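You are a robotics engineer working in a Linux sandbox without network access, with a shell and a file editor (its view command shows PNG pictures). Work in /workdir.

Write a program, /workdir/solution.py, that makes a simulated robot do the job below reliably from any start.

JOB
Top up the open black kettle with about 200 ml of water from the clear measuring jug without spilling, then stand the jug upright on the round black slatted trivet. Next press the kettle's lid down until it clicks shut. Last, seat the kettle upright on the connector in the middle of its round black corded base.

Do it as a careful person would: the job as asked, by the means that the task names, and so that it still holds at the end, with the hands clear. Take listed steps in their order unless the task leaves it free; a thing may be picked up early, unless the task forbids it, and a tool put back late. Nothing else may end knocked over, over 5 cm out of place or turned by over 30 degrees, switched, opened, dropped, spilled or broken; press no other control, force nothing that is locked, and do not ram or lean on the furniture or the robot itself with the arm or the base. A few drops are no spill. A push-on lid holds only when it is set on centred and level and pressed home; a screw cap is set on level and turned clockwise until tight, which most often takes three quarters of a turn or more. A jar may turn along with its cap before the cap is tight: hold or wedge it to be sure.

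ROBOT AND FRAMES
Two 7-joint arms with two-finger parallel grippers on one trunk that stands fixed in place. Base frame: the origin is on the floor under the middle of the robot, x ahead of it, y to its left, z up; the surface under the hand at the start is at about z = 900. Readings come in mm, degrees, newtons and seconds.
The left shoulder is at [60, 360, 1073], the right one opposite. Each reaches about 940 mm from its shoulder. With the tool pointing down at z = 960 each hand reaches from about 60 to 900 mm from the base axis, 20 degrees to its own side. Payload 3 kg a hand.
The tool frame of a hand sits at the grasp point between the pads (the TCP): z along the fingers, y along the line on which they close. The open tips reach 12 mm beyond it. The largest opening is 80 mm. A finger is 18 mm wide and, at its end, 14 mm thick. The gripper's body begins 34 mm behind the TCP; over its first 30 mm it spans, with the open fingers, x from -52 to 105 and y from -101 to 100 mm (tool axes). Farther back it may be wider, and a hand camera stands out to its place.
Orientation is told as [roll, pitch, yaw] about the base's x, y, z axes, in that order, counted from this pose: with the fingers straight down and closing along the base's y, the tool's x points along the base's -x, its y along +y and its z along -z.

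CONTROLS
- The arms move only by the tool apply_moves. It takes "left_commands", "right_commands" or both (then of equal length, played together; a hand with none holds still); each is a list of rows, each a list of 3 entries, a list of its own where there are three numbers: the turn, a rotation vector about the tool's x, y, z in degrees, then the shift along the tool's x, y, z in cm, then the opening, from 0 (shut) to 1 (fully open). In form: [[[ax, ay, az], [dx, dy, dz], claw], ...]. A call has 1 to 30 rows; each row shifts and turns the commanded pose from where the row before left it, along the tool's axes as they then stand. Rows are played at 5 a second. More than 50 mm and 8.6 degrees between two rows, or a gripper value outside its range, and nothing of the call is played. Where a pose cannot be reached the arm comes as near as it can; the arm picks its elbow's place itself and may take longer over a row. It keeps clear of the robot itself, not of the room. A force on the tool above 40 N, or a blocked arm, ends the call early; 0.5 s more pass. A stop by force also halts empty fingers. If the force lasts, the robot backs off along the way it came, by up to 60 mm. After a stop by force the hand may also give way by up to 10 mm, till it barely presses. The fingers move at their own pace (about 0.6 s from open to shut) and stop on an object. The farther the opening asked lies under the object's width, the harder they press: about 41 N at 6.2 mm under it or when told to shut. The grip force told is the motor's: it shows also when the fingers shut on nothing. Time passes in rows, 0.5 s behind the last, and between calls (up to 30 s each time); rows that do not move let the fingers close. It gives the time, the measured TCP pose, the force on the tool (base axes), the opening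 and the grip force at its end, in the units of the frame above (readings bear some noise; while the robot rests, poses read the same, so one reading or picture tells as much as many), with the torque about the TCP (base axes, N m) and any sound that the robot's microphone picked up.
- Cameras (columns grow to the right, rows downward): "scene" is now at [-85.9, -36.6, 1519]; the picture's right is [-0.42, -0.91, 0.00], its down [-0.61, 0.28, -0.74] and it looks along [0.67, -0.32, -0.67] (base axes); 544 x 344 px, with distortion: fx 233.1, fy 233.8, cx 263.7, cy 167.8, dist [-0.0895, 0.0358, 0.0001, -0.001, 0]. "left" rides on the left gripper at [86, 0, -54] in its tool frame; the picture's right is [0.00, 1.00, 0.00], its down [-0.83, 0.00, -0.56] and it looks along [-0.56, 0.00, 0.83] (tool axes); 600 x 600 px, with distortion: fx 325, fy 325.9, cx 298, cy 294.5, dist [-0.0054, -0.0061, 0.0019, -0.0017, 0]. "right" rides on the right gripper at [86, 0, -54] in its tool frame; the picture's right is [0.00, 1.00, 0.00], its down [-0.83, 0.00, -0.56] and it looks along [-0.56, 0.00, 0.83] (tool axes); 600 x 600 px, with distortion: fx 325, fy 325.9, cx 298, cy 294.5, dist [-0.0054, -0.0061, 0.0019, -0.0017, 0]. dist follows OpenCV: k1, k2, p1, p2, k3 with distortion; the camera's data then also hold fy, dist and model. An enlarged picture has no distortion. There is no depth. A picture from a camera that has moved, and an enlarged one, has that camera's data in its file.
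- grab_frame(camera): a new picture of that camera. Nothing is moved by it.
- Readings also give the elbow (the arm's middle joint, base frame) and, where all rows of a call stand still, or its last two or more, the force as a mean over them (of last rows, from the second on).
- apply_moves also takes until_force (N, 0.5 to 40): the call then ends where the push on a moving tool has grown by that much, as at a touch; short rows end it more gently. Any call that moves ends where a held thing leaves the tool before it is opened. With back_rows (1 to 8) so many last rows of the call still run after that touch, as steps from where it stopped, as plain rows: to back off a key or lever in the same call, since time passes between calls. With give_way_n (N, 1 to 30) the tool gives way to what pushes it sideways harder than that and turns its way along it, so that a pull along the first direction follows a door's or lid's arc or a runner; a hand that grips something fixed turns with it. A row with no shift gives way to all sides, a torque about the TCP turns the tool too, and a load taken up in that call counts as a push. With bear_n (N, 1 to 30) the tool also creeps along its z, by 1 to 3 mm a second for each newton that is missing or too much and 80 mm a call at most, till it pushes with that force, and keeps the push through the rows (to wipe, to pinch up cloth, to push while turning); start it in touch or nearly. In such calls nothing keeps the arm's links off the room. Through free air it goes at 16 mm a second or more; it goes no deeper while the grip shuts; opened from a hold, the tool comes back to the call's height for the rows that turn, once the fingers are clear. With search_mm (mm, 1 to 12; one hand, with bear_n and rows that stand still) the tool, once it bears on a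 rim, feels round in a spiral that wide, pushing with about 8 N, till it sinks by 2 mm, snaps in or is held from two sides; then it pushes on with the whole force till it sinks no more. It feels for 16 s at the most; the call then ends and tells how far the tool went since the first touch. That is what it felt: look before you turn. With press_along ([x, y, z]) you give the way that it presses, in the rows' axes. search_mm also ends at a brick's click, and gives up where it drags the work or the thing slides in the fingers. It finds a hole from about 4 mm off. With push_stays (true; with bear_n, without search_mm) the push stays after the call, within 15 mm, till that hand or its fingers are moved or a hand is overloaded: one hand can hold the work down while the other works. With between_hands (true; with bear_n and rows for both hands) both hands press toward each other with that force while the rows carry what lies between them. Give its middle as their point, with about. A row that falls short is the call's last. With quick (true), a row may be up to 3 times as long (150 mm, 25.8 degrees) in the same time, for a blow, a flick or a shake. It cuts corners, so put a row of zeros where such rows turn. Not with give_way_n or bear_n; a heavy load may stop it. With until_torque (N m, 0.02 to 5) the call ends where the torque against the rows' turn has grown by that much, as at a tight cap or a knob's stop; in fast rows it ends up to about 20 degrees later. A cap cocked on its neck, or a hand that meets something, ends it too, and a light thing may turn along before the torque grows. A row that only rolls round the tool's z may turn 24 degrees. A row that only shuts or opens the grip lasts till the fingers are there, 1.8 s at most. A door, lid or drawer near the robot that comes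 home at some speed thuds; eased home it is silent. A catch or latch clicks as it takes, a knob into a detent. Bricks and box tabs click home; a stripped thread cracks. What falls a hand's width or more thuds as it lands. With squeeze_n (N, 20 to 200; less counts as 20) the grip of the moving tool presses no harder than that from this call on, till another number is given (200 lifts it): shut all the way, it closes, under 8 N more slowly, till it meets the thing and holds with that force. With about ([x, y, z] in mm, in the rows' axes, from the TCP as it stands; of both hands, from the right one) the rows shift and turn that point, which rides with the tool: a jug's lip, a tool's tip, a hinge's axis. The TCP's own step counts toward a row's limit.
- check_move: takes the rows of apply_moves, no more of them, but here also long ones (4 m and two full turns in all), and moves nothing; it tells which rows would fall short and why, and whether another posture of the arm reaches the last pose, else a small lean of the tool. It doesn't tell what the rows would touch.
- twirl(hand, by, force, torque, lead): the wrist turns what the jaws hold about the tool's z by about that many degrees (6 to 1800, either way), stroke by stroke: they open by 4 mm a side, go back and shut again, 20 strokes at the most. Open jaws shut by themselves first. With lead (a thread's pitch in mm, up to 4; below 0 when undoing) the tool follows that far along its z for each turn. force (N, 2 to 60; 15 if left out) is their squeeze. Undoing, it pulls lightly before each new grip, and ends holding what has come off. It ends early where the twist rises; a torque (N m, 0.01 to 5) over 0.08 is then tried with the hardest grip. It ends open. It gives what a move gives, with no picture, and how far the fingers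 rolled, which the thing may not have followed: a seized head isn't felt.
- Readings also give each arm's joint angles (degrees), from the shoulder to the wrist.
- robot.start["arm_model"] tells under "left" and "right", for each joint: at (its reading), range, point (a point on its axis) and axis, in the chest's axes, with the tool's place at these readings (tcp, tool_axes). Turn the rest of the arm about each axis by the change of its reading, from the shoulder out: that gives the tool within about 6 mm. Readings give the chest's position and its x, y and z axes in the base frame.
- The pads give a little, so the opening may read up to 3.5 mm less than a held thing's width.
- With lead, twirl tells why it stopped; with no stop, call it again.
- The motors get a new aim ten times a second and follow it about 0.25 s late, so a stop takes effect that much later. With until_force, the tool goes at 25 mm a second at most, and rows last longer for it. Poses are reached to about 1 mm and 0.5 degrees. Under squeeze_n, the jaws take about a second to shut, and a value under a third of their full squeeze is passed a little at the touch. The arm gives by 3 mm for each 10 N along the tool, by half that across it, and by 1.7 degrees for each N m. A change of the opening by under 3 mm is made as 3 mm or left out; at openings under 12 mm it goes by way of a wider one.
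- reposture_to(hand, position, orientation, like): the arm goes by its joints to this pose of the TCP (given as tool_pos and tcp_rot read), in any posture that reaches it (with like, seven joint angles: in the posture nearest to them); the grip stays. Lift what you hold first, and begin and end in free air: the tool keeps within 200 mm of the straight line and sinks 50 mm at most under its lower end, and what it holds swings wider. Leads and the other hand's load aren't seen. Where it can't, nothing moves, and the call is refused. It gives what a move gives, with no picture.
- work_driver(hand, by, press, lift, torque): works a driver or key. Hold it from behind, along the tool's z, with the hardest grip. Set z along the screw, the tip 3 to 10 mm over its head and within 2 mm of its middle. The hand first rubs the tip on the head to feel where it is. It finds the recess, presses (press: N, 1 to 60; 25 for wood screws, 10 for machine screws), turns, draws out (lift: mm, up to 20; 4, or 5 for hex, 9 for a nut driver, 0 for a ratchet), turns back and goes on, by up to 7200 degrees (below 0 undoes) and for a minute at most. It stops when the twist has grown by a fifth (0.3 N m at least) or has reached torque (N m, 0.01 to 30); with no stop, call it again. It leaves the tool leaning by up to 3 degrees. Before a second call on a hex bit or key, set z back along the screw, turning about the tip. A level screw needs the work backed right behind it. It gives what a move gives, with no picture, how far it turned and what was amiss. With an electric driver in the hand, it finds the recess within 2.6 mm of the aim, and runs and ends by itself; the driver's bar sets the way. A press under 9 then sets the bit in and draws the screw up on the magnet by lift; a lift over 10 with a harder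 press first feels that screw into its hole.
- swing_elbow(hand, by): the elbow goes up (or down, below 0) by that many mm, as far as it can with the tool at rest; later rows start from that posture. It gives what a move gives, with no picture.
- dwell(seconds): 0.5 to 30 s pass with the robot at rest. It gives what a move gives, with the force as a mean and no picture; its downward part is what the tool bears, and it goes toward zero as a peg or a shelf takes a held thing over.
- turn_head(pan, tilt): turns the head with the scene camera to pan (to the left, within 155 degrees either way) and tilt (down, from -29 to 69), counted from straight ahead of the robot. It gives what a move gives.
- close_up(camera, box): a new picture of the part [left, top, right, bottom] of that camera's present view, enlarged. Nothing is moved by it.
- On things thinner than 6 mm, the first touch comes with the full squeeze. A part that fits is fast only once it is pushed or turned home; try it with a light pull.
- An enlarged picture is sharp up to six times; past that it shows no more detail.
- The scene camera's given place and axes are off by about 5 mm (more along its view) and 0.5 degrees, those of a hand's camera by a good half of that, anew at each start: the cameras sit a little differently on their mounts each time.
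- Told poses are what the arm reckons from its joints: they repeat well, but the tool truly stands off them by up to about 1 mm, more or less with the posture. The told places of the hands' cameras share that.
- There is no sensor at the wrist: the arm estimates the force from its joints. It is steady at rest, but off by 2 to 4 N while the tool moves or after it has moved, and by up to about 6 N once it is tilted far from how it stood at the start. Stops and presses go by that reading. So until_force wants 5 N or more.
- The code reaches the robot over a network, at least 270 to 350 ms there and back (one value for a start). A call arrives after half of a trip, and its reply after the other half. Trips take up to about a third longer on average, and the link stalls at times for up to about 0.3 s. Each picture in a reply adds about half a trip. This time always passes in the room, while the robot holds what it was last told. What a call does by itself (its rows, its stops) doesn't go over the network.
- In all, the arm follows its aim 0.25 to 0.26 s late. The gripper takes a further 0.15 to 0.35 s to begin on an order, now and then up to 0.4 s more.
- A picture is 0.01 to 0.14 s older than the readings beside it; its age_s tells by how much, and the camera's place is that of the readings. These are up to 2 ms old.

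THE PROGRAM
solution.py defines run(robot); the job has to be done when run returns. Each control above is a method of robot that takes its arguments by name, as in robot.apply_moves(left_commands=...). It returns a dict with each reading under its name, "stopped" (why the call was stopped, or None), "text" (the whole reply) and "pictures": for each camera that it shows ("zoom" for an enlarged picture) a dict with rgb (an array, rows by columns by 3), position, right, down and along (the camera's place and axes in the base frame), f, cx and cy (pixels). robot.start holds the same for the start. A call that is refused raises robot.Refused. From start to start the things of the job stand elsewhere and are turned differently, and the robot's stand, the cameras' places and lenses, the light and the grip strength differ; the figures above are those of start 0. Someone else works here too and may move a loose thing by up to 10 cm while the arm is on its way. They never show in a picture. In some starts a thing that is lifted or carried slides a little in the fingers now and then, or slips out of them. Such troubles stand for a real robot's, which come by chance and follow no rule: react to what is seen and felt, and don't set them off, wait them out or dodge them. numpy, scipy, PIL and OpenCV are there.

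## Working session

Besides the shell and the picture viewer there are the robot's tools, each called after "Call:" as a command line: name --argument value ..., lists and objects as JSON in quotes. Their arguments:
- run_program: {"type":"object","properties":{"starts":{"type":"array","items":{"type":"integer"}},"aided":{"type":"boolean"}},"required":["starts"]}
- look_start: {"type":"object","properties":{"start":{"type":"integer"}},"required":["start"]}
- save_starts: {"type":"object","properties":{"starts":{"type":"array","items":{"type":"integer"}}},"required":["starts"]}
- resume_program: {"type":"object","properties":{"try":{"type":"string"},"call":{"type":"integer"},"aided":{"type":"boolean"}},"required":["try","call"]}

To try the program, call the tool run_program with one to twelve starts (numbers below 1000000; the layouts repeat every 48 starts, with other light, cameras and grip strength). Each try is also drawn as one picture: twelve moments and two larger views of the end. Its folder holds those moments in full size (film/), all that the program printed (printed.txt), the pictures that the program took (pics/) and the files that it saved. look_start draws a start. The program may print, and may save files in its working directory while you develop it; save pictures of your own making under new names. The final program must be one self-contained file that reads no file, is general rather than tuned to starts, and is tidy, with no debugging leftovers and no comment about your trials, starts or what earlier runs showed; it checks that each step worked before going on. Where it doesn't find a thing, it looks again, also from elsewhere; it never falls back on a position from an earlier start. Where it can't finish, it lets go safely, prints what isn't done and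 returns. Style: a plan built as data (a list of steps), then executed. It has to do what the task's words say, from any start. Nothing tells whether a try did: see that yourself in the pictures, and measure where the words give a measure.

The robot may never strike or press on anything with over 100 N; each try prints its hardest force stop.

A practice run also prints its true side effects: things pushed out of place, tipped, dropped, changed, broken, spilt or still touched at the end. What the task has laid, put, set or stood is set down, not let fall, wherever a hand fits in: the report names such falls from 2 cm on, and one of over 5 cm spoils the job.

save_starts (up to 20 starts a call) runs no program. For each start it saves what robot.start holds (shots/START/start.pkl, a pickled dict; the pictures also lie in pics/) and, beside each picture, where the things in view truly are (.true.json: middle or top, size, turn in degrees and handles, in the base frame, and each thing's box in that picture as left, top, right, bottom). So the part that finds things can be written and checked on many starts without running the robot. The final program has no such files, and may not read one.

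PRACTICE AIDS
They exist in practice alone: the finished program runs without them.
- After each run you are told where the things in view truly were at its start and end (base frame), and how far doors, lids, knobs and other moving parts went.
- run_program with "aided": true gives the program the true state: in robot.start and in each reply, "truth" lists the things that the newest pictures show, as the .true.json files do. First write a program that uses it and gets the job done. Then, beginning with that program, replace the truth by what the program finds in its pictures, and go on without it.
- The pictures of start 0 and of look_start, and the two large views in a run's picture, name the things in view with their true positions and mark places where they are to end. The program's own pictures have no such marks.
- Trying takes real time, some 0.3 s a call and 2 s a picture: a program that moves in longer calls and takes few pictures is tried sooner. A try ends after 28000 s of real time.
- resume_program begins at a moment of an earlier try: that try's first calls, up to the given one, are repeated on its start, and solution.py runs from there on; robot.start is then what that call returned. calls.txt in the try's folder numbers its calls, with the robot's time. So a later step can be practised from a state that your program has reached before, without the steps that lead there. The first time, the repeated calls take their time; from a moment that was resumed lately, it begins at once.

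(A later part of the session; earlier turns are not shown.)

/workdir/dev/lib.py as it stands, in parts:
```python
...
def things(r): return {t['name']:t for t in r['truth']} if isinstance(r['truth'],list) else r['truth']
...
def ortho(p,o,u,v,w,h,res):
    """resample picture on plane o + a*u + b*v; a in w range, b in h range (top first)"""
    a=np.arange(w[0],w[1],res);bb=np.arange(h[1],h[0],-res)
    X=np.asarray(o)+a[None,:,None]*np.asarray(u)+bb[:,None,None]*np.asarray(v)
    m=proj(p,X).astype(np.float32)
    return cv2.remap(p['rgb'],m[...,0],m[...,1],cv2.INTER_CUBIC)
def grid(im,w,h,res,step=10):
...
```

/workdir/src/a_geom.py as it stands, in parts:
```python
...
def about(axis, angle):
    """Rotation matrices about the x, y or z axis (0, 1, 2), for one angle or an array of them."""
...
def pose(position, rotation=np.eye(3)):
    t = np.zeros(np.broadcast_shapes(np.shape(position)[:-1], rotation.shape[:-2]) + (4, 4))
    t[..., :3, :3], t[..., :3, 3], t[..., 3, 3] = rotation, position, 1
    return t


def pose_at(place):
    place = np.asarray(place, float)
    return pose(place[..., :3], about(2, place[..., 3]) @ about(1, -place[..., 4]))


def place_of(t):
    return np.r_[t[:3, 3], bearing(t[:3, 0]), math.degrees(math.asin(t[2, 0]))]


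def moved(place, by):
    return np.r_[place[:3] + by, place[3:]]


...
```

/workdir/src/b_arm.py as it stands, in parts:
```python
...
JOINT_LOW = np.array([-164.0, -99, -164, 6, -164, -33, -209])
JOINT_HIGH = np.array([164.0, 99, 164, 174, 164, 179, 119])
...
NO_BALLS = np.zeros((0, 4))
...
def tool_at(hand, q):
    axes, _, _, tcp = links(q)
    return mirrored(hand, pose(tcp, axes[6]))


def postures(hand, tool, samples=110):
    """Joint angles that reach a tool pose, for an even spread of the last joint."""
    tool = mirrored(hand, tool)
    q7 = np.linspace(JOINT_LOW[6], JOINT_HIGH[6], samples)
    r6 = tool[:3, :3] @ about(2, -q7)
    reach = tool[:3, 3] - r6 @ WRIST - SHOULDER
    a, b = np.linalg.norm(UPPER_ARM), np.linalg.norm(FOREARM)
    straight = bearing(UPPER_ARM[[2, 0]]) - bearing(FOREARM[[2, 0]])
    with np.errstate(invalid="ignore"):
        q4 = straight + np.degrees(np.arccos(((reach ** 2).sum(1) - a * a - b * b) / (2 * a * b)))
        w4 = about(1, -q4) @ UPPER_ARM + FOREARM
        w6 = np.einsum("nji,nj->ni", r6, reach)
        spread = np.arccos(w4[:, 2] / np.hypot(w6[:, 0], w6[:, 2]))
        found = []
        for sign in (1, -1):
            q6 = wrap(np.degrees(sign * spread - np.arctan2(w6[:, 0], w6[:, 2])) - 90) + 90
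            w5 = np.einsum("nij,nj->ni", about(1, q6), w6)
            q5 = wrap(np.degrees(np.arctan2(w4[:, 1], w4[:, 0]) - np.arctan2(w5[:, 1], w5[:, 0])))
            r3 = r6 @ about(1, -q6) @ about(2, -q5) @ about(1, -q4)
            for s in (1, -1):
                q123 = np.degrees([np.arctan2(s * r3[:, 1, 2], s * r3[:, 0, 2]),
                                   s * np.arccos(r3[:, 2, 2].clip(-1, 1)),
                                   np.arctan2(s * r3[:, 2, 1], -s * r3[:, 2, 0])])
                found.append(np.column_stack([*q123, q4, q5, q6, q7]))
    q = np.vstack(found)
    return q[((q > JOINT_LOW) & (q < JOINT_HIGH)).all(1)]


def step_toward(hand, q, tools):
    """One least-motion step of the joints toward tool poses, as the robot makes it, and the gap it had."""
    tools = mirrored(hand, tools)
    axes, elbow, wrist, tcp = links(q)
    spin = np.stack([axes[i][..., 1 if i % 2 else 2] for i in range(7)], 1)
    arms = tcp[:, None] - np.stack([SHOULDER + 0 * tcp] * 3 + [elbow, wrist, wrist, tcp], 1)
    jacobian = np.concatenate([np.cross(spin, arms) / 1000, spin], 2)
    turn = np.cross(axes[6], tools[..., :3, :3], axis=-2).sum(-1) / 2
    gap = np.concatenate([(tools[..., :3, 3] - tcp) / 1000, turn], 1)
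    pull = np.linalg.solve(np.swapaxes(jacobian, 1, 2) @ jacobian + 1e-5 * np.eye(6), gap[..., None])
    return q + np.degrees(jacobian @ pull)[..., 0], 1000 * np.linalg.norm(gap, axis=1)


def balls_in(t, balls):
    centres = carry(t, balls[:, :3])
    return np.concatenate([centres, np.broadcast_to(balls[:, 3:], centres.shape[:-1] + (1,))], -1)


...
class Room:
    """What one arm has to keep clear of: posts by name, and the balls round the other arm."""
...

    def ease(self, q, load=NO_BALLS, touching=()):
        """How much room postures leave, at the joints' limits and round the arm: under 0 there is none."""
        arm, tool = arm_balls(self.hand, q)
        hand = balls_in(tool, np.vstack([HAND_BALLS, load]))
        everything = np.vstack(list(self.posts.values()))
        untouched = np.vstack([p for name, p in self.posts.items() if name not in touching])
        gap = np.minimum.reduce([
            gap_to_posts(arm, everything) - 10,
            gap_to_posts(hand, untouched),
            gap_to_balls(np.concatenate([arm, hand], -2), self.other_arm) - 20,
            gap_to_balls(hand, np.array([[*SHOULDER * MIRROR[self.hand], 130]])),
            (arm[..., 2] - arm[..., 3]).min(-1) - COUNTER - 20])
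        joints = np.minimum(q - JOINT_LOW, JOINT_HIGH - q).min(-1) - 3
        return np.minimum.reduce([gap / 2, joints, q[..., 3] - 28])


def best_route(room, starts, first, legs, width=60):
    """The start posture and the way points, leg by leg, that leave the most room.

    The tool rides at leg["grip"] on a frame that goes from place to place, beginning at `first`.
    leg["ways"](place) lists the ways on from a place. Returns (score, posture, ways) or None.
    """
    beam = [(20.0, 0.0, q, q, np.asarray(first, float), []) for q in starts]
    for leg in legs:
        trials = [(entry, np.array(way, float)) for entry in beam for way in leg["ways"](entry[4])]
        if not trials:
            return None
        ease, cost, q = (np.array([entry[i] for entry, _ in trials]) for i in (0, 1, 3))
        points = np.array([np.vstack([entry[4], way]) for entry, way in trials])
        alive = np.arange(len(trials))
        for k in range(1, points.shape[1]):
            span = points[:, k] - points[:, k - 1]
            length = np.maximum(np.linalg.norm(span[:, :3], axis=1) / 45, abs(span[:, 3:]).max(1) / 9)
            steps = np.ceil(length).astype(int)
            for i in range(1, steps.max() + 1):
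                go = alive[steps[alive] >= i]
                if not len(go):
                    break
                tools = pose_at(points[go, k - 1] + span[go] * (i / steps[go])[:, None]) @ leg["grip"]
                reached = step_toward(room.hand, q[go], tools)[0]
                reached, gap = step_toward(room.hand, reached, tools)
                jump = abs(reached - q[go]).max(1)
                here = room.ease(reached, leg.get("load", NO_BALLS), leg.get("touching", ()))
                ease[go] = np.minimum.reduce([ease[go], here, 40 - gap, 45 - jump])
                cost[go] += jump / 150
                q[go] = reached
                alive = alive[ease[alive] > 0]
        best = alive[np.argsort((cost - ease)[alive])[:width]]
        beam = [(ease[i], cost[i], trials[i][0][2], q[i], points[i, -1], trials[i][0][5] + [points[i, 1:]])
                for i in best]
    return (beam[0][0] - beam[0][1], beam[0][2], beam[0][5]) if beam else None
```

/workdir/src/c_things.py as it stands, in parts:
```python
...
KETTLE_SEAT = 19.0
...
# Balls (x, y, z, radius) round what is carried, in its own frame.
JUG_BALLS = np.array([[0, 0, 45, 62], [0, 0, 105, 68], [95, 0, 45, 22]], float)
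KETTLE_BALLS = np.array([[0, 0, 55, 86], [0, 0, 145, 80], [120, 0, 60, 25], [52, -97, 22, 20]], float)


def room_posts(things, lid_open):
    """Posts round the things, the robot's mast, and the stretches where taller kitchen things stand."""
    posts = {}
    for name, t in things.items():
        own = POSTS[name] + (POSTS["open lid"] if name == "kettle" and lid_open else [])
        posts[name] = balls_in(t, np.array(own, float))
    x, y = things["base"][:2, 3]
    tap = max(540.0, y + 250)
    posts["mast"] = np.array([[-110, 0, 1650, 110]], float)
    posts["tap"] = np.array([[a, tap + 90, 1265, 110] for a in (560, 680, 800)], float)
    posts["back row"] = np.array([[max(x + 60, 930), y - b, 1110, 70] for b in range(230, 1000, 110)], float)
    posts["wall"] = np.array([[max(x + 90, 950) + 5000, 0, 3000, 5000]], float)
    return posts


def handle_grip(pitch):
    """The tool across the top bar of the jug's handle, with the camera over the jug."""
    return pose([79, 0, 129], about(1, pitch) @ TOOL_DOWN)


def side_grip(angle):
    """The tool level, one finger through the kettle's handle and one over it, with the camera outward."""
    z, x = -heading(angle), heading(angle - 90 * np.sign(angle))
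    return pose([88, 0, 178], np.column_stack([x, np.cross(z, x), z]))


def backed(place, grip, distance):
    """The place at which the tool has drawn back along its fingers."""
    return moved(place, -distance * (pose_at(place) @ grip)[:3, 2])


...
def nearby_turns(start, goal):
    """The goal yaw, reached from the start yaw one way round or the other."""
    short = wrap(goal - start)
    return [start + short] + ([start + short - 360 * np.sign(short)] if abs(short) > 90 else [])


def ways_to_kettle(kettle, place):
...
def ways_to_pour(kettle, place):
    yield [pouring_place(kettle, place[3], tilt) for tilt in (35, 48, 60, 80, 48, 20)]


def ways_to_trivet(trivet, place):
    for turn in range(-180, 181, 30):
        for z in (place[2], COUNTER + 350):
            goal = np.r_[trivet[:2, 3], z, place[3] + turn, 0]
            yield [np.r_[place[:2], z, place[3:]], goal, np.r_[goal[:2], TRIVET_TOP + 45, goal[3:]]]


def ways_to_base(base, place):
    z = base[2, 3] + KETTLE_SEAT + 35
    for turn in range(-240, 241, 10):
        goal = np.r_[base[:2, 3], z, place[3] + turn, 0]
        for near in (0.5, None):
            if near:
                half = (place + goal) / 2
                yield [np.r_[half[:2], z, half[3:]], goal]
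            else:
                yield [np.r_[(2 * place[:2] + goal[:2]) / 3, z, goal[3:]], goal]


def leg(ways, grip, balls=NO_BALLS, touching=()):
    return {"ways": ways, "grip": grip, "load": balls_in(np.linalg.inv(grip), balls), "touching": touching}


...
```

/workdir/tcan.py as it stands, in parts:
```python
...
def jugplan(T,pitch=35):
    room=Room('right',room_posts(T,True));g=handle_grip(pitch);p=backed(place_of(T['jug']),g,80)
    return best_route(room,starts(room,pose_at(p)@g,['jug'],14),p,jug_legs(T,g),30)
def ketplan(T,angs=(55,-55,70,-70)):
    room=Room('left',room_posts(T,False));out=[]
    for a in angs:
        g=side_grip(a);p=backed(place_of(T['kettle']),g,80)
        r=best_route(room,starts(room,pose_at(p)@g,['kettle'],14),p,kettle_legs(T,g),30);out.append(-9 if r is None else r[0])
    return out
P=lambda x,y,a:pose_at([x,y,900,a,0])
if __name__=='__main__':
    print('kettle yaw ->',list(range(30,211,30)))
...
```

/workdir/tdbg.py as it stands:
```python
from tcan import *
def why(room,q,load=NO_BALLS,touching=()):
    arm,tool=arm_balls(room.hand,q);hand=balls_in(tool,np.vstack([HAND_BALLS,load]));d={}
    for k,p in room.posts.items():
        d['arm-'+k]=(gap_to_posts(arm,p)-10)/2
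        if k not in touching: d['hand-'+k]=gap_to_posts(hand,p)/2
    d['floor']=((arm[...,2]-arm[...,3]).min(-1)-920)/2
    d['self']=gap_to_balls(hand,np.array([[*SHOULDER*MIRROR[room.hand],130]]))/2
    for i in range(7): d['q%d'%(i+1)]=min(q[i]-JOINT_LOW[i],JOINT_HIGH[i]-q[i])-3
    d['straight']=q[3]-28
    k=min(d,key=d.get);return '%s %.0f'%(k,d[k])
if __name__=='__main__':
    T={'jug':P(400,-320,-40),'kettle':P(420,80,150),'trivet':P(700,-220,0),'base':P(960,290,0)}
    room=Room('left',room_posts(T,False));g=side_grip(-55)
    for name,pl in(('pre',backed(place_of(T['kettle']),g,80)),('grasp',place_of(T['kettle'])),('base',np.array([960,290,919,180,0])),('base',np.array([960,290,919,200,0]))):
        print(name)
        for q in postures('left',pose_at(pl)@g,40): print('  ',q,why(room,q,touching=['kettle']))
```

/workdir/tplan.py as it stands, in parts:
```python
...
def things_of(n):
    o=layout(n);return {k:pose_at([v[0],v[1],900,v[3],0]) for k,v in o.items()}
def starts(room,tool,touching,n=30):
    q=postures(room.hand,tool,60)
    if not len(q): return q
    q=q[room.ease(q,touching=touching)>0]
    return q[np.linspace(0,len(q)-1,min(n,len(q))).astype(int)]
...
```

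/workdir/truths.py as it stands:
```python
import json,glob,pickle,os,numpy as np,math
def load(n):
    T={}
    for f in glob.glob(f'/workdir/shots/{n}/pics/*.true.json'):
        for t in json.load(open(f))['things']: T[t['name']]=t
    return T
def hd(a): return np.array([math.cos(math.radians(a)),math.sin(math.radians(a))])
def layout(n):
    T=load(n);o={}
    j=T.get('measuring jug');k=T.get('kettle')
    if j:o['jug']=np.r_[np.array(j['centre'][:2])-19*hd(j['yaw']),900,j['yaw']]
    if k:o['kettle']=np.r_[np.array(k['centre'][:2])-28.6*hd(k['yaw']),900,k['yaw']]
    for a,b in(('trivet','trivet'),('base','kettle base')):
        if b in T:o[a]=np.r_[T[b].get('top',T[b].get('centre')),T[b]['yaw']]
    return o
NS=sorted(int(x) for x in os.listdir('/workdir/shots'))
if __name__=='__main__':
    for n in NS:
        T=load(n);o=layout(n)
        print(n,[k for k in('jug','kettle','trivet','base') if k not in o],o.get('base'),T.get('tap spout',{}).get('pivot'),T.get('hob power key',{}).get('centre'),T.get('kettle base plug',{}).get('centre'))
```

```bash
cd /workdir && cat > koff.py <<'EOF'
exec(open('dev/lib.py').read())
from truths import *
# register the counter-plane ortho picture of each start against start 3 (tap at 690,590)
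def orth(n):
    s=pickle.load(open(f'shots/{n}/start.pkl','rb'))['pictures'];p=s['left']
    return ortho(p,[0,0,900],[0,-1,0],[1,0,0],(-900,300),(100,1200),4)
def red(im):
    f=im.astype(float)+3;return cv2.GaussianBlur(((f[...,0]/f[...,1]>1.6)&(f[...,0]>25)).astype(np.float32)+(f.sum(2)>330)*-1.,(0,0),1).astype(np.float32)
ref=red(orth(3));tpl=ref[(1200-1000)//4:(1200-480)//4,(900-520)//4:(900-300)//4]
out={}
for n in NS:
    r=cv2.matchTemplate(red(orth(n)),tpl,cv2.TM_CCOEFF_NORMED);i,j=np.unravel_index(r.argmax(),r.shape)
    x=690+(1200-4*i)-1000;y=590+(900-4*j)-520;o=layout(n);out[n]=(round((x-690)/50)*50+690,round((y-590)/50)*50+590)
    print(n,x,y,'%.2f'%r.max(),load(n).get('tap spout',{}).get('pivot'),'base rel',o['base'][:2]-out[n],'ket rel',(o['kettle'][:2]-out[n]).round(),'jug rel',(o['jug'][:2]-out[n]).round())
json.dump(out,open('taps.json','w'))
cv2.imwrite('v/m.png',np.hstack([grid(cv2.resize(orth(n),None,fx=2,fy=2),(-900,300),(100,1200),2,100) for n in(3,37,6)])[...,::-1])
EOF
python koff.py
```

```text
0 738 530 0.74 None base rel [  64. -347.] ket rel [-387. -480.] jug rel [-357. -974.]
1 806 634 0.74 [790.0, 640.0, 992.0] base rel [ -53. -421.] ket rel [-312. -435.] jug rel [-401. -903.]
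2 742 594 0.73 [740.0, 590.0, 992.0] base rel [ 147. -292.] ket rel [-310. -400.] jug rel [-316. -982.]
3 690 590 1.00 [690.0, 590.0, 992.0] base rel [ 140. -335.] ket rel [-283. -520.] jug rel [-392. -776.]
4 794 554 0.73 None base rel [ -35. -304.] ket rel [-340. -414.] jug rel [-400. -885.]
5 798 594 0.68 None base rel [ 149. -306.] ket rel [-303. -427.] jug rel [-406. -921.]
6 686 638 0.77 None base rel [  -6. -366.] ket rel [-389. -445.] jug rel [-401. -931.]
7 826 438 0.76 None base rel [ -74. -146.] ket rel [-363. -277.] jug rel [-439. -665.]
8 778 386 0.75 [740.0, 590.0, 992.0] base rel [ -61. -153.] ket rel [-356. -293.] jug rel [-381. -828.]
9 746 582 0.74 None base rel [  31. -415.] ket rel [-261. -526.] jug rel [-386. -871.]
10 798 586 0.77 None base rel [ 141. -326.] ket rel [-365. -510.] jug rel [-426. -812.]
11 738 594 0.85 [740.0, 590.0, 992.0] base rel [  86. -364.] ket rel [-287. -442.] jug rel [ -437. -1025.]
12 698 594 0.82 None base rel [ 167. -299.] ket rel [-385. -491.] jug rel [-362. -952.]
13 742 586 0.77 None base rel [ 129. -314.] ket rel [-397. -595.] jug rel [-450. -836.]
14 342 926 0.93 None base rel [ 453. -786.] ket rel [   64. -1032.] jug rel [   73. -1352.]
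15 798 638 0.87 [790.0, 640.0, 992.0] base rel [ 155. -313.] ket rel [-313. -469.] jug rel [ -389. -1035.]
16 794 566 0.74 None base rel [ 169. -299.] ket rel [-421. -662.] jug rel [-405. -959.]
17 738 642 0.71 None base rel [ 128. -230.] ket rel [-378. -601.] jug rel [-332. -856.]
18 690 590 0.72 None base rel [ 169. -274.] ket rel [-295. -606.] jug rel [-423. -857.]
20 750 650 0.73 [740.0, 640.0, 992.0] base rel [  37. -310.] ket rel [-430. -423.] jug rel [-328. -988.]
21 690 638 0.77 None base rel [ 156. -284.] ket rel [-286. -524.] jug rel [-428. -949.]
22 774 538 0.69 None base rel [ -25. -412.] ket rel [-315. -497.] jug rel [ -502. -1008.]
23 334 962 0.93 None base rel [ 566. -720.] ket rel [  93. -884.] jug rel [  100. -1413.]
24 786 586 0.79 None base rel [ 168. -298.] ket rel [-297. -565.] jug rel [-391. -898.]
25 738 642 0.83 None base rel [ 151. -317.] ket rel [-317. -617.] jug rel [-404. -984.]
26 794 590 0.72 None base rel [ 143. -264.] ket rel [-275. -478.] jug rel [-393. -911.]
27 790 642 0.73 [790.0, 640.0, 992.0] base rel [ 140. -249.] ket rel [-369. -511.] jug rel [-249. -857.]
28 690 642 0.75 None base rel [ 138. -291.] ket rel [-264. -481.] jug rel [-444. -881.]
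29 846 594 0.73 None base rel [ 137. -269.] ket rel [-417. -557.] jug rel [-445. -973.]
30 786 446 0.70 None base rel [ -41. -154.] ket rel [-402. -400.] jug rel [-426. -693.]
31 750 546 0.79 None base rel [ 169. -298.] ket rel [-429. -510.] jug rel [-447. -986.]
32 694 638 0.77 None base rel [ -33. -405.] ket rel [-426. -556.] jug rel [-377. -840.]
33 702 634 0.80 [690.0, 640.0, 992.0] base rel [ 156. -347.] ket rel [-437. -411.] jug rel [-452. -757.]
34 746 450 0.65 None base rel [ -21. -154.] ket rel [-423. -494.] jug rel [-403. -841.]
35 742 602 0.81 None base rel [ 140. -325.] ket rel [-238. -573.] jug rel [-381. -773.]
36 690 646 0.80 [690.0, 640.0, 992.0] base rel [ 158. -282.] ket rel [-290. -515.] jug rel [-405. -749.]
37 890 738 0.71 None base rel [ 166. -298.] ket rel [-291. -533.] jug rel [ -374. -1048.]
38 694 586 0.79 [690.0, 590.0, 992.0] base rel [  11. -349.] ket rel [-240. -477.] jug rel [ -309. -1008.]
39 786 646 0.76 [790.0, 640.0, 992.0] base rel [ 121. -299.] ket rel [-268. -500.] jug rel [-400. -902.]
40 786 590 0.80 [790.0, 590.0, 992.0] base rel [ 156. -284.] ket rel [-361. -485.] jug rel [-459. -885.]
41 746 642 0.83 [740.0, 640.0, 992.0] base rel [ 166. -298.] ket rel [-303. -543.] jug rel [-351. -785.]
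42 322 942 0.93 None base rel [ 473. -666.] ket rel [  83. -942.] jug rel [  -17. -1433.]
43 734 626 0.84 [740.0, 590.0, 992.0] base rel [ 169. -348.] ket rel [-318. -509.] jug rel [-419. -969.]
44 694 594 0.74 [690.0, 590.0, 992.0] base rel [ 134. -246.] ket rel [-349. -413.] jug rel [-349. -989.]
45 738 594 0.92 [740.0, 590.0, 992.0] base rel [ 166. -336.] ket rel [-366. -495.] jug rel [-453. -948.]
46 746 546 0.79 None base rel [ 170. -298.] ket rel [-361. -471.] jug rel [-388. -783.]
47 742 614 0.73 None base rel [ -11. -375.] ket rel [-445. -564.] jug rel [-434. -849.]
```

```bash
cd /workdir && python - <<'EOF'
s=open('src/b_arm.py').read()
a=s.index('def postures(');b=s.index('def step_toward(')
s=s[:a]+s[b:]
s=s.replace('''def balls_in(t, balls):''','''def solve(hand, q, tools):
    """Postures at the tool poses, found from the guesses q, and which of them got there."""
    for _ in range(24):
        reached, gap = step_toward(hand, q, tools)
        step = reached - q
        q = q + step * (25 / np.maximum(abs(step).max(1, keepdims=True), 25))
        q = q.clip(JOINT_LOW + 3, JOINT_HIGH - 3)
    return q, (gap < 0.5) & (abs(tool_at(hand, q) - tools)[:, :3, :3].max((1, 2)) < 0.05)


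def random_postures(count):
    return np.random.default_rng(0).uniform([-130, -70, -130, 50, -140, 0, -195], [130, 70, 130, 160, 140, 165, 105],
                                            (count, 7))


def balls_in(t, balls):''')
s=s.replace('''        return np.minimum.reduce([gap / 2, joints, q[..., 3] - 28])
''','''        return np.minimum.reduce([gap / 2, joints, q[..., 3] - 28])

    def postures(self, tool, touching=(), count=24):
        """A spread of postures that reach a tool pose and have room."""
        q, there = solve(self.hand, random_postures(300), tool)
        q = q[there]
        ease = self.ease(q, touching=touching)
        chosen = []
        for i in np.argsort(-ease):
            if ease[i] > 0 and all(abs(q[i] - other).max() > 9 for other in chosen):
                chosen.append(q[i])
        return chosen[:count]

    def path(self, start, goal):
        """Postures that lead from one posture to another in straight joint moves, or None."""
        def ease_along(a, b):
            ease = self.ease(a + np.linspace(0, 1, 30)[:, None, None] * (b - a))
            return (ease - np.minimum(np.linspace(ease[0], ease[-1], 30), 12) + 3).min(0), ease.min(0)

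        vias = np.vstack([(start + goal) / 2, (start + goal) / 2 + random_postures(300) * 0.4 - [0, 0, 0, 45, 0, 30, -18],
                          random_postures(300)])
        (a, b), (c, d) = ease_along(start, vias), ease_along(vias, goal)
        ends = min(self.ease(start), self.ease(goal))
        good = (np.minimum(b, d) >= min(ends - 1, 8)) & (self.ease(vias) > min(ends, 8))
        length = np.linalg.norm(vias - start, axis=1) + np.linalg.norm(vias - goal, axis=1)
        return [vias[good][length[good].argmin()], goal] if good.any() else None
''')
open('src/b_arm.py','w').write(s)

s=open('src/c_things.py').read()
s=s.replace("tap = max(540.0, y + 250)","tap = max(540.0, y + 230)")
s=s.replace("[[a, tap + 90, 1265, 110] for a in (560, 680, 800)]","[[a, tap + 90, 1255, 100] for a in (560, 680, 800)]")
a=s.index('def ways_to_base(');b=s.index('def leg(')
s=s[:a]+'''def ways_to_base(base, place):
    for turn in range(-240, 241, 12):
        goal = np.r_[base[:2, 3], base[2, 3] + KETTLE_SEAT + 35, place[3] + turn, 0]
        for way, turned in ((0.5, 0.5), (0.3, 0.8), (0.7, 0.3)):
            yield [place + (goal - place) * [way, way, 1, turned, 1], goal]


'''+s[b:]
s=s.replace('''def side_grip(angle):''','''def pinch_grip(x, z, pitch, turned):
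    """The tool across a handle, leaning away from the body by the pitch."""
    return pose([x, 0, z], about(1, pitch) @ TOOL_DOWN @ about(2, 180 * turned))


def side_grip(angle):''')
open('src/c_things.py','w').write(s)
s=open('tplan.py').read()
a=s.index('def starts');b=s.index("if __name__")
s=s[:a]+'''def starts(room,tool,touching,n=30): return room.postures(tool,touching,n)
'''+s[b:]
open('tplan.py','w').write(s)
EOF
python tcan.py
```

```text
kettle yaw -> [30, 60, 90, 120, 150, 180, 210]
350 0  |  11  -9  -9  -9 |  12  10  11  11 |   8  11  11  11 |  10  11  11  11 |   4  -9  -9  -9 |   8  -9  -9  -9 |  12  -9  -9  -9
350 80  |   0  -9  -9  -9 |   9   3   9   9 |   8   2  11  11 |  10  11  11  11 |   2  -9  -9  -9 |   5  -9  -9  -9 |   8  -9  -9  -9
350 160  |  -9   3   8  11 |  12   6   8  11 |   8   6   7  11 |   2   3  11  11 |   1  -9  -9  -9 |   4  -9  -9  -9 |   8   4  -9   7
420 0  |  11  -9  -9  -9 |   8   3   3  11 |   8  11  11  11 |  10  11  11  11 |   4  -9  -9  -9 |   8  -9  -9  -9 |  13  -9  -9  -9
420 80  |  10  -9  -9  -9 |   8   5  10   8 |   8  -9  11  11 |  10   7  11  11 |   4  -9  -9  -9 |   4  -9  -9  -9 |  10  -9  -9  -9
420 160  |   4  -9  -9  -9 |   9  -9  10  -9 |   4  -9   6  -9 |   1  -9  11  -9 |   1  -9  -9  -9 |   4  -9  -9   4 |  12   3  -9   4
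490 80  |   5  -9  -9  -9 |   5  -9  -9  -9 |   4  -9  11   9 |   2  -9  11  -9 |   7   9   9   9 |   8  -9  -9  -9 |  12  -9  -9  -9
jug yaw [-120, -90, -60, -30, 0, 30, 60, 90, 120]
330 -250 [-9, 3, 11, 5, 7, 7, 8, 8, 12]
330 -400 [-9, 8, 11, 8, 8, 8, 8, 4, -9]
400 -250 [-9, 8, 11, 8, 8, 8, 8, 8, 8]
400 -400 [7, 8, 11, 8, 8, 8, 8, 8, 5]
470 -300 [8, 8, 8, 8, 8, 8, 8, 8, 8]
```

```bash
cd /workdir && cat > tstage.py <<'EOF'
from tdbg import *
import json
def drag(T,name,goal,hand,g,balls,lid=True):
    room=Room(hand,room_posts(T,lid));p=backed(place_of(T[name]),g,70)
    legs=[leg(lambda p:[[backed(p,g,-70)]],g,touching=[name]),
          leg(lambda p:[[np.r_[goal[:3],y,0]] for y in nearby_turns(p[3],goal[3])],g,balls,[name]),
          leg(lambda p:[[backed(p,g,70)]],g,touching=[name])]
    r=best_route(room,room.postures(pose_at(p)@g,[name],14),p,legs,20)
    return -9 if r is None else r[0]
KG={'s55':side_grip(55),'s-55':side_grip(-55),'p45':pinch_grip(118,172,45,1),'p70':pinch_grip(122,160,70,1),'p70f':pinch_grip(122,160,70,0)}
JG={'0f':pinch_grip(80,129,0,0),'0':pinch_grip(80,129,0,1),'35f':handle_grip(35),'35':pinch_grip(80,129,35,1)}
if __name__=='__main__':
  for n in NS:
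    T=things_of(n);r=jugplan(T)
    T2=dict(T,jug=pose_at([*T['trivet'][:2,3],918,-60,0]));k=max(ketplan(T2))
    s='%2d ket %s jug %s pour %3d seat %3d |'%(n,place_of(T['kettle'])[[0,1,3]],place_of(T['jug'])[[0,1,3]],-9 if r is None else r[0],k)
    goal=np.array([400,60,900,105,0])
    for h in('left','right'):
        s+=' '+h[0].upper()+' '+' '.join('%s:%d'%(a,v) for a,g in KG.items() if (v:=drag(T,'kettle',goal,h,g,KETTLE_BALLS))>0)
    s+=' | jug';T['kettle']=pose_at(goal);r=jugplan(T);s+=' %d'%(-9 if r is None else r[0])
    if r is None or r[0]<4:
      for h in('left','right'):
        s+=' '+h[0].upper()+' '+' '.join('%s:%d'%(a,v) for a,g in JG.items() if (v:=max(drag(T,'jug',np.array([*xy,900,y,0]),h,g,JUG_BALLS) for y in(-50,50) for xy in((380,-280),T['jug'][:2,3])))>0)
    print(s,flush=True)
EOF
timeout 575 python tstage.py
```

```text
 0 ket [353.  60. -48.] jug [ 383. -434. -107.] pour  -9 seat   1 | L  R  | jug 7
 1 ket [ 478.  205. -111.] jug [ 389. -263.  -38.] pour  -9 seat  -9 | L  R  | jug 10
 2 ket [ 430.  190. -146.] jug [ 424. -392.   88.] pour   6 seat  -9 | L  R  | jug 7
 3 ket [407.  70.  43.] jug [ 298. -186.  171.] pour  -9 seat  -9 | L p45:5 R  | jug -9 L 0f:19 0:19 R 0f:3
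 4 ket [450. 126.  69.] jug [ 390. -345. -176.] pour  -9 seat   2 | L p45:5 R  | jug -9 L 0:18 R 0f:3 0:2
 5 ket [487. 163. -63.] jug [ 384. -331.  -21.] pour  -9 seat  -9 | L  R  | jug 4
 6 ket [301. 195. 122.] jug [ 289. -291.  106.] pour   1 seat   2 | L  R  | jug 4
 7 ket [477. 163. 161.] jug [ 401. -225.  122.] pour   2 seat   9 | L  R s55:11 | jug 7
 8 ket [434.  97.  -5.] jug [ 409. -438. -109.] pour   0 seat  -9 | L  R  | jug 7
 9 ket [479.  64. -87.] jug [ 354. -281. -114.] pour  -9 seat  -9 | L  R  | jug -9 L 0f:2 R 0f:1 0:5
10 ket [425.  80. -41.] jug [ 364. -222.   70.] pour  -9 seat  -9 | L  R  | jug 0 L 0f:2 0:7 R 0f:19 0:7 35f:1
11 ket [453. 148. -67.] jug [ 303. -435.   45.] pour   7 seat  -9 | L  R  | jug 7
12 ket [305.  99. 137.] jug [ 328. -362.  157.] pour  -9 seat  -9 | L  R  | jug -9 L 0:19 35:1 R 
13 ket [343.  -5.  10.] jug [ 290. -246.  -59.] pour   2 seat  -9 | L p45:5 R  | jug 11
14 ket [404. -92.  81.] jug [ 413. -412. -142.] pour  -9 seat  14 | L s-55:12 p45:5 R s55:12 | jug -1 L  R 0f:8 0:12 35f:4 35:3
15 ket [477. 171. 122.] jug [ 401. -395.  -61.] pour   1 seat  -9 | L p45:4 R s55:12 | jug 7
16 ket [369. -72.  76.] jug [ 385. -369.  -68.] pour   8 seat  14 | L s-55:12 p45:5 R s55:12 | jug 11
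17 ket [362.  39. 137.] jug [ 408. -216. -120.] pour  -9 seat   9 | L  R  | jug -9 L 0f:19 0:3 R 0f:9 0:13
18 ket [395. -16.  15.] jug [ 267. -267.  -47.] pour   8 seat  -9 | L p45:4 R  | jug 4
20 ket [310. 217. -53.] jug [ 412. -348.  -16.] pour  -9 seat   9 | L s-55:0 R  | jug 6
21 ket [404. 116. -21.] jug [ 262. -309.   63.] pour   1 seat  -9 | L  R  | jug 1 L 0:19 35f:19 35:19 R 0f:7 0:7 35f:14 35:14
22 ket [475.  43.  27.] jug [ 288. -468.  -20.] pour   3 seat  -9 | L p45:5 R  | jug 7
23 ket [433.  56. -61.] jug [ 440. -473. -164.] pour  -9 seat  -9 | L  R  | jug -9 L  R 0f:16 0:16 35f:0 35:0
24 ket [493.  25. 174.] jug [ 399. -308.    8.] pour   7 seat  10 | L s-55:6 R  | jug 7
25 ket [423.  23. 152.] jug [ 336. -344.  -26.] pour   4 seat   8 | L  R s55:3 | jug 10
26 ket [515. 112. -75.] jug [ 397. -321.  103.] pour  -9 seat  -9 | L  R  | jug 7
27 ket [421. 129. 180.] jug [ 541. -217.  178.] pour   3 seat  -9 | L  R  | jug 7
28 ket [ 426.  159. -154.] jug [ 246. -241.   69.] pour   5 seat  -9 | L  R  | jug 7
29 ket [423.  33. -43.] jug [ 395. -383.  -15.] pour   1 seat  -9 | L  R  | jug 6
30 ket [388.  40.  -1.] jug [ 364. -253.   14.] pour   7 seat  -9 | L p45:4 R  | jug 7
31 ket [311.  30.  99.] jug [ 293. -446.  -10.] pour   8 seat  14 | L s-55:12 R  | jug 4
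32 ket [264.  84.  16.] jug [ 313. -200.  -11.] pour   7 seat   2 | L s-55:10 p45:4 R  | jug 7
33 ket [253. 229. -60.] jug [ 238. -117.   61.] pour  -9 seat  14 | L  R  | jug -9 L 0f:13 R 0f:17
34 ket [ 317.  -54. -120.] jug [ 337. -401.  136.] pour  -9 seat  -9 | L  R  | jug -9 L 0:19 35:8 R 0f:0
35 ket [502.  17. 119.] jug [ 359. -183.   -6.] pour   1 seat  14 | L s-55:12 p45:5 R s55:12 | jug 7
36 ket [400. 125. 170.] jug [ 285. -109.   37.] pour  -9 seat  -9 | L  R  | jug -9 L  R 
37 ket [599. 207. 171.] jug [ 516. -308.  -88.] pour  -9 seat  11 | L p45:1 R  | jug 4
38 ket [ 450.  113. -177.] jug [ 381. -418.  -90.] pour  10 seat   3 | L  R  | jug 7
39 ket [ 522.  140. -114.] jug [ 390. -262.  -53.] pour  -9 seat  -9 | L  R  | jug 10
40 ket [ 429.  105. -101.] jug [ 331. -295.   79.] pour   5 seat  -9 | L  R  | jug 7
41 ket [437.  97. 166.] jug [ 389. -145.   68.] pour  -9 seat  -9 | L  R s55:1 | jug -9 L  R 
42 ket [423.  -2. 112.] jug [ 323. -493.   71.] pour   4 seat  13 | L s-55:12 p45:5 R s55:12 | jug 4
43 ket [ 422.  131. -158.] jug [ 321. -329.   96.] pour  12 seat  -9 | L  R  | jug 4
44 ket [ 341.  177. -101.] jug [ 341. -399. -145.] pour  -9 seat  -9 | L  R  | jug -9 L  R 0:1
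45 ket [ 374.   95. -108.] jug [ 287. -358.   25.] pour   2 seat  -9 | L  R  | jug 9
46 ket [379.  69. 102.] jug [ 352. -243. -152.] pour  -9 seat  14 | L s-55:12 p45:4 R s55:3 | jug -9 L 0f:19 0:18 R 0f:1
47 ket [295.  26.  94.] jug [ 306. -259.  -89.] pour   0 seat  14 | L s-55:12 R  | jug 0 L 0f:19 0:16 R 0f:0 0:4 35f:3 35:6
```

```bash
cd /workdir && cat > tdbg2.py <<'EOF'
from tdbg import *
def trace(room,q,pts,g,load=NO_BALLS,touching=()):
    for a,b in zip(pts,pts[1:]):
        n=int(np.ceil(max(np.linalg.norm((b-a)[:3])/45,abs(b-a)[3:].max()/9)))
        for i in range(1,n+1):
            t=pose_at(a+(b-a)*i/n)@g
            for _ in range(2): qq,gap=step_toward(room.hand,q[None],t[None]);q=qq[0]
            if i%3==0 or i==n: print('    ',(a+(b-a)*i/n),q,why(room,q,load,touching),gap)
if __name__=='__main__':
    T={'jug':P(700,-220,-40),'kettle':P(420,160,200),'trivet':P(700,-220,0),'base':P(960,290,0)}
    room=Room('left',room_posts(T,False));g=side_grip(55);p=place_of(T['kettle']);p[3]%=360
    for name,pl in(('pre',backed(p,g,80)),('base',np.array([960,290,919,170,0]))):
        print(name)
        for q in room.postures(pose_at(pl)@g,['kettle']): print('  ',q,why(room,q,touching=['kettle']))
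    for q in room.postures(pose_at(backed(p,g,80))@g,['kettle'])[:3]:
        print();trace(room,q,[backed(p,g,80),p,np.array([960,290,950,170,0])],g,touching=['kettle'])
EOF
python tdbg2.py
```

```text
pre
   [ 63.  19.  11. 113. -45. 131.  61.] floor 44
   [ 54.  20.  20. 112. -46. 133.  63.] q6 43
   [ 71.  18.   1. 113. -44. 129.  59.] arm-mast 43
   [ 41.  22.  35. 112. -48. 136.  66.] q6 40
   [ 30.  26.  47. 111. -49. 140.  70.] q6 36
   [ 83.  19. -12. 114. -43. 127.  56.] arm-mast 34
   [ 21.  32.  58. 110. -51. 145.  75.] q6 31
   [ 91.  19. -21. 114. -42. 125.  55.] arm-mast 28
   [100.  21. -30. 114. -41. 123.  53.] arm-mast 21
   [ 13.  45.  72. 107. -53. 155.  85.] q6 21
   [-140.  -22. -145.  112.  -48.  136.   66.] q3 16
   [109.  23. -40. 115. -39. 121.  50.] arm-mast 12
   [-129.  -20. -156.  112.  -47.  134.   63.] q3 5
   [  9.  66.  85. 102. -50. 170. 107.] arm-kettle 2
   [-89. -19. 159. 114. -42. 125.  55.] q3 2
base
   [ -21.   50.   51.   85. -134.   83.   25.] arm-kettle 26
   [ -15.   45.   41.   84. -127.   79.   28.] arm-kettle 25
   [  -6.   41.   27.   83. -120.   73.   31.] arm-kettle 24
   [   5.   39.   12.   82. -112.   68.   33.] arm-kettle 23
   [  12.   38.    2.   82. -108.   64.   34.] arm-kettle 22
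   [  22.   39.  -11.   82. -102.   59.   35.] arm-kettle 21
   [ 33.  41. -27.  82. -94.  53.  36.] arm-kettle 19
   [ -27.   57.   62.   86. -143.   88.   20.] q5 18
   [ 41.  45. -40.  82. -86.  47.  36.] arm-kettle 16
   [-136.  -47.  135.   82.  -83.   45.   36.] arm-kettle 15
   [ 47.  49. -50.  82. -79.  42.  35.] arm-kettle 13
   [-131.  -52.  125.   82.  -74.   39.   35.] arm-kettle 12
   [ 52.  55. -60.  82. -70.  37.  34.] arm-kettle 10
   [ 153.  -56. -119.   85. -142.   88.   21.] q1 8
   [-126.  -58.  115.   83.  -64.   33.   32.] arm-kettle 7
   [ -32.   66.   73.   87. -154.   93.   14.] q5 7
   [ 147.  -69. -104.   87. -157.   94.   12.] q5 4
   [ 56.  61. -68.  83. -59.  31.  31.] arm-kettle 4
   [ 158.  -50. -128.   85. -135.   83.   25.] q1 3

     [420. 160. 900. 200.   0.] [ 58.   9.   9. 127. -48. 124.  60.] arm-kettle 12 [4.]
     [545. 190. 912. 193.   0.] [ 51.   8.   2. 128. -67. 111.  50.] arm-kettle -14 [6.]
     [669. 220. 923. 186.   0.] [ 43.  11.  -4. 123. -82.  97.  44.] arm-kettle -16 [6.]
     [794. 250. 935. 179.   0.] [ 35.  18. -10. 111. -94.  81.  40.] arm-kettle -10 [6.]
     [918. 280. 946. 172.   0.] [  27.   31.  -13.   91. -100.   64.   35.] arm-kettle 20 [6.]
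     [960. 290. 950. 170.   0.] [  23.   37.  -13.   81. -100.   58.   33.] arm-kettle 28 [6.]

     [420. 160. 900. 200.   0.] [ 48.   9.  19. 127. -49. 125.  61.] arm-kettle 12 [4.]
     [545. 190. 912. 193.   0.] [ 41.   8.  13. 128. -67. 113.  51.] arm-kettle -14 [6.]
     [669. 220. 923. 186.   0.] [ 33.  11.   6. 123. -83.  98.  44.] arm-kettle -16 [6.]
     [794. 250. 935. 179.   0.] [ 26.  18.   1. 111. -96.  83.  40.] arm-kettle -10 [6.]
     [918. 280. 946. 172.   0.] [  19.   31.   -3.   91. -103.   67.   34.] arm-kettle 21 [6.]
     [960. 290. 950. 170.   0.] [  16.   36.   -4.   81. -104.   61.   32.] arm-kettle 29 [6.]

     [420. 160. 900. 200.   0.] [ 68.   9.  -1. 127. -48. 123.  59.] arm-kettle 12 [4.]
     [545. 190. 912. 193.   0.] [ 60.   8.  -7. 128. -66. 110.  50.] arm-kettle -14 [6.]
     [669. 220. 923. 186.   0.] [ 52.  11. -14. 123. -81.  95.  44.] arm-kettle -16 [6.]
     [794. 250. 935. 179.   0.] [ 44.  19. -19. 111. -92.  78.  40.] arm-kettle -10 [6.]
     [918. 280. 946. 172.   0.] [ 33.  32. -22.  91. -96.  60.  35.] arm-kettle 20 [6.]
     [960. 290. 950. 170.   0.] [ 29.  38. -22.  81. -96.  55.  33.] arm-kettle 27 [6.]
```

```bash
cd /workdir && python - <<'EOF'
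s=open('src/b_arm.py').read()
s=s.replace('def ease(self, q, load=NO_BALLS, touching=()):','def ease(self, q, touching=(), held=None, load=NO_BALLS):')
s=s.replace('''everything = np.vstack(list(self.posts.values()))
        untouched = np.vstack([p for name, p in self.posts.items() if name not in touching])''','''everything = np.vstack([p for name, p in self.posts.items() if name != held])
        untouched = np.vstack([p for name, p in self.posts.items() if name != held and name not in touching])''')
s=s.replace('room.ease(reached, leg.get("load", NO_BALLS), leg.get("touching", ()))','room.ease(reached, leg["touching"], leg["held"], leg["load"])')
open('src/b_arm.py','w').write(s)
s=open('src/c_things.py').read()
a=s.index('def leg(')
s=s[:a]+'''def leg(ways, grip, held=None, touching=(), balls=None):
    balls = BALLS.get(held, NO_BALLS) if balls is None else balls
    return {"ways": ways, "grip": grip, "held": held, "touching": touching,
            "load": balls_in(np.linalg.inv(grip), balls)}


def jug_legs(things, grip):
    kettle, trivet = things["kettle"], things["trivet"]
    return [
        leg(lambda p: [[backed(p, grip, -REACH_IN)]], grip, touching=["jug"]),
        leg(lambda p: [[moved(p, 40 * UP)]], grip, "jug", balls=NO_BALLS),
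        leg(lambda p: ways_to_kettle(kettle, p), grip, "jug"),
        leg(lambda p: ways_to_pour(kettle, p), grip, "jug", balls=NO_BALLS),
        leg(lambda p: ways_to_trivet(trivet, p), grip, "jug", ["trivet"]),
        leg(lambda p: [[moved(p, -45 * UP), backed(moved(p, -45 * UP), grip, REACH_IN)]], grip, "jug", balls=NO_BALLS),
    ]


def kettle_legs(things, grip):
    return [
        leg(lambda p: [[backed(p, grip, -REACH_IN)]], grip, touching=["kettle"]),
        leg(lambda p: [[moved(p, 40 * UP)]], grip, "kettle", balls=NO_BALLS),
        leg(lambda p: ways_to_base(things["base"], p), grip, "kettle", ["base", "wall"]),
        leg(lambda p: [[moved(p, -35 * UP), backed(moved(p, -35 * UP), grip, REACH_IN)]], grip, "kettle", balls=NO_BALLS),
    ]


'''
s=s.replace('''JUG_BALLS = np.array([[0, 0, 45, 62], [0, 0, 105, 68], [95, 0, 45, 22]], float)
KETTLE_BALLS = np.array([[0, 0, 55, 86], [0, 0, 145, 80], [120, 0, 60, 25], [52, -97, 22, 20]], float)
''','''BALLS = {"jug": np.array([[0, 0, 45, 62], [0, 0, 105, 68], [95, 0, 45, 22]], float),
         "kettle": np.array([[0, 0, 55, 86], [0, 0, 145, 80], [120, 0, 60, 25], [52, -97, 22, 20]], float)}
REACH_IN = 60.0
''')
open('src/c_things.py','w').write(s)
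EOF
sed -i 's/,g,80)/,g,60)/g' tcan.py
python - <<'EOF'
s=open('/workdir/tstage.py').read()
s=s.replace('def drag(T,name,goal,hand,g,balls,lid=True)','def drag(T,name,goal,hand,g,lid=True)').replace(',g,balls,[name])',',g,name)').replace('leg(lambda p:[[backed(p,g,70)]],g,touching=[name])','leg(lambda p:[[backed(p,g,70)]],g,name,balls=NO_BALLS)').replace(',KETTLE_BALLS','').replace(',JUG_BALLS','').replace('70)','60)').replace("'p70':pinch_grip(122,160,70,1),'p70f':pinch_grip(122,160,70,0)","'p25':pinch_grip(112,176,25,1)")
open('/workdir/tstage.py','w').write(s)
EOF
timeout 575 python tstage.py
```

```text
 0 ket [353.  60. -48.] jug [ 383. -434. -107.] pour  -9 seat  14 | L s-55:11 p25:0 R p25:6 | jug 7
 1 ket [ 478.  205. -111.] jug [ 389. -263.  -38.] pour  -9 seat  11 | L s-55:9 R  | jug 10
 2 ket [ 430.  190. -146.] jug [ 424. -392.   88.] pour   6 seat  11 | L p25:1 R  | jug 7
 3 ket [407.  70.  43.] jug [ 298. -186.  171.] pour  -9 seat  -9 | L p45:5 p25:8 R  | jug -9 L 0f:19 0:19 R 0f:3
 4 ket [450. 126.  69.] jug [ 390. -345. -176.] pour  -9 seat   8 | L s-55:11 p45:5 p25:9 R  | jug -9 L 0:18 R 0f:3 0:2
 5 ket [487. 163. -63.] jug [ 384. -331.  -21.] pour  -9 seat  13 | L s-55:5 R  | jug 7
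 6 ket [301. 195. 122.] jug [ 289. -291.  106.] pour   2 seat   2 | L  R s55:11 | jug 4
 7 ket [477. 163. 161.] jug [ 401. -225.  122.] pour   2 seat  15 | L p25:5 R s55:11 | jug 9
 8 ket [434.  97.  -5.] jug [ 409. -438. -109.] pour   0 seat  -9 | L p25:6 R  | jug 7
 9 ket [479.  64. -87.] jug [ 354. -281. -114.] pour  -9 seat  15 | L  R p25:7 | jug -9 L 0f:2 R 0f:1 0:6
10 ket [425.  80. -41.] jug [ 364. -222.   70.] pour  -9 seat  14 | L  R p25:8 | jug 0 L 0f:3 0:7 R 0f:19 0:7 35f:1
11 ket [453. 148. -67.] jug [ 303. -435.   45.] pour   7 seat  14 | L s-55:9 p45:2 R  | jug 7
12 ket [305.  99. 137.] jug [ 328. -362.  157.] pour  -9 seat  -9 | L  R  | jug -9 L 0:19 35:0 R 
13 ket [343.  -5.  10.] jug [ 290. -246.  -59.] pour   2 seat  -9 | L p45:4 p25:9 R p25:9 | jug 11
14 ket [404. -92.  81.] jug [ 413. -412. -142.] pour  -9 seat  14 | L s-55:12 p45:5 p25:9 R s55:12 | jug 0 L  R 0f:8 0:12 35f:4 35:4
15 ket [477. 171. 122.] jug [ 401. -395.  -61.] pour   1 seat  -9 | L p45:5 p25:9 R s55:12 | jug 7
16 ket [369. -72.  76.] jug [ 385. -369.  -68.] pour   8 seat  14 | L s-55:12 p45:5 p25:9 R s55:12 | jug 11
17 ket [362.  39. 137.] jug [ 408. -216. -120.] pour  -9 seat   9 | L p25:2 R  | jug -9 L 0f:19 0:2 R 0f:8 0:13
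18 ket [395. -16.  15.] jug [ 267. -267.  -47.] pour   8 seat  -9 | L p45:5 p25:9 R p25:8 | jug 4
20 ket [310. 217. -53.] jug [ 412. -348.  -16.] pour  -9 seat  14 | L s-55:11 p45:4 R p25:2 | jug 6
21 ket [404. 116. -21.] jug [ 262. -309.   63.] pour   1 seat  -9 | L s-55:7 p45:2 p25:5 R p25:1 | jug 1 L 0:19 35f:19 35:19 R 0f:7 0:7 35f:14 35:14
22 ket [475.  43.  27.] jug [ 288. -468.  -20.] pour   4 seat  -9 | L p45:5 p25:9 R  | jug 4
23 ket [433.  56. -61.] jug [ 440. -473. -164.] pour  -9 seat  10 | L  R p25:7 | jug -9 L  R 0f:16 0:16 35f:0 35:0
24 ket [493.  25. 174.] jug [ 399. -308.    8.] pour  11 seat  14 | L s-55:6 p25:9 R  | jug 7
25 ket [423.  23. 152.] jug [ 336. -344.  -26.] pour   4 seat  14 | L p25:8 R s55:11 | jug 11
26 ket [515. 112. -75.] jug [ 397. -321.  103.] pour  -9 seat  13 | L  R  | jug 7
27 ket [421. 129. 180.] jug [ 541. -217.  178.] pour   3 seat  14 | L p25:3 R  | jug 6
28 ket [ 426.  159. -154.] jug [ 246. -241.   69.] pour   5 seat  14 | L p25:2 R  | jug 7
29 ket [423.  33. -43.] jug [ 395. -383.  -15.] pour   3 seat  11 | L  R p25:7 | jug 6
30 ket [388.  40.  -1.] jug [ 364. -253.   14.] pour   7 seat  -9 | L p45:4 p25:9 R p25:8 | jug 7
31 ket [311.  30.  99.] jug [ 293. -446.  -10.] pour   8 seat  14 | L s-55:12 p25:6 R s55:10 | jug 4
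32 ket [264.  84.  16.] jug [ 313. -200.  -11.] pour   7 seat   1 | L s-55:11 p45:2 p25:9 R p25:9 | jug 7
33 ket [253. 229. -60.] jug [ 238. -117.   61.] pour  -9 seat  14 | L  R p25:7 | jug -9 L 0f:12 R 0f:17
34 ket [ 317.  -54. -120.] jug [ 337. -401.  136.] pour  -9 seat  -9 | L p45:0 R  | jug -9 L 0:19 35:9 R 0f:0
35 ket [502.  17. 119.] jug [ 359. -183.   -6.] pour   2 seat  14 | L s-55:12 p45:5 p25:9 R s55:12 | jug 7
36 ket [400. 125. 170.] jug [ 285. -109.   37.] pour  -9 seat  14 | L p25:2 R s55:9 | jug -9 L  R 
37 ket [599. 207. 171.] jug [ 516. -308.  -88.] pour  -9 seat  12 | L s-55:12 p45:1 p25:9 R  | jug 5
38 ket [ 450.  113. -177.] jug [ 381. -418.  -90.] pour  10 seat  15 | L p25:5 R  | jug 7
39 ket [ 522.  140. -114.] jug [ 390. -262.  -53.] pour  -9 seat  13 | L p25:0 R  | jug 10
40 ket [ 429.  105. -101.] jug [ 331. -295.   79.] pour   5 seat  14 | L  R p25:8 | jug 7
41 ket [437.  97. 166.] jug [ 389. -145.   68.] pour  -9 seat  14 | L p25:5 R s55:10 | jug -9 L  R 
42 ket [423.  -2. 112.] jug [ 323. -493.   71.] pour   4 seat  14 | L s-55:12 p45:5 p25:9 R s55:12 | jug 4
43 ket [ 422.  131. -158.] jug [ 321. -329.   96.] pour  12 seat  14 | L p25:3 R p25:7 | jug 4
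44 ket [ 341.  177. -101.] jug [ 341. -399. -145.] pour  -9 seat  -9 | L  R p25:7 | jug -9 L  R 0:1
45 ket [ 374.   95. -108.] jug [ 287. -358.   25.] pour   2 seat  -9 | L  R p25:6 | jug 9
46 ket [379.  69. 102.] jug [ 352. -243. -152.] pour  -9 seat  14 | L s-55:12 p45:4 p25:9 R s55:12 | jug -9 L 0f:19 0:18 R 0f:1
47 ket [295.  26.  94.] jug [ 306. -259.  -89.] pour   0 seat  14 | L s-55:12 p25:6 R s55:10 | jug 1 L 0f:19 0:16 R 0f:0 0:4 35f:2 35:2
```

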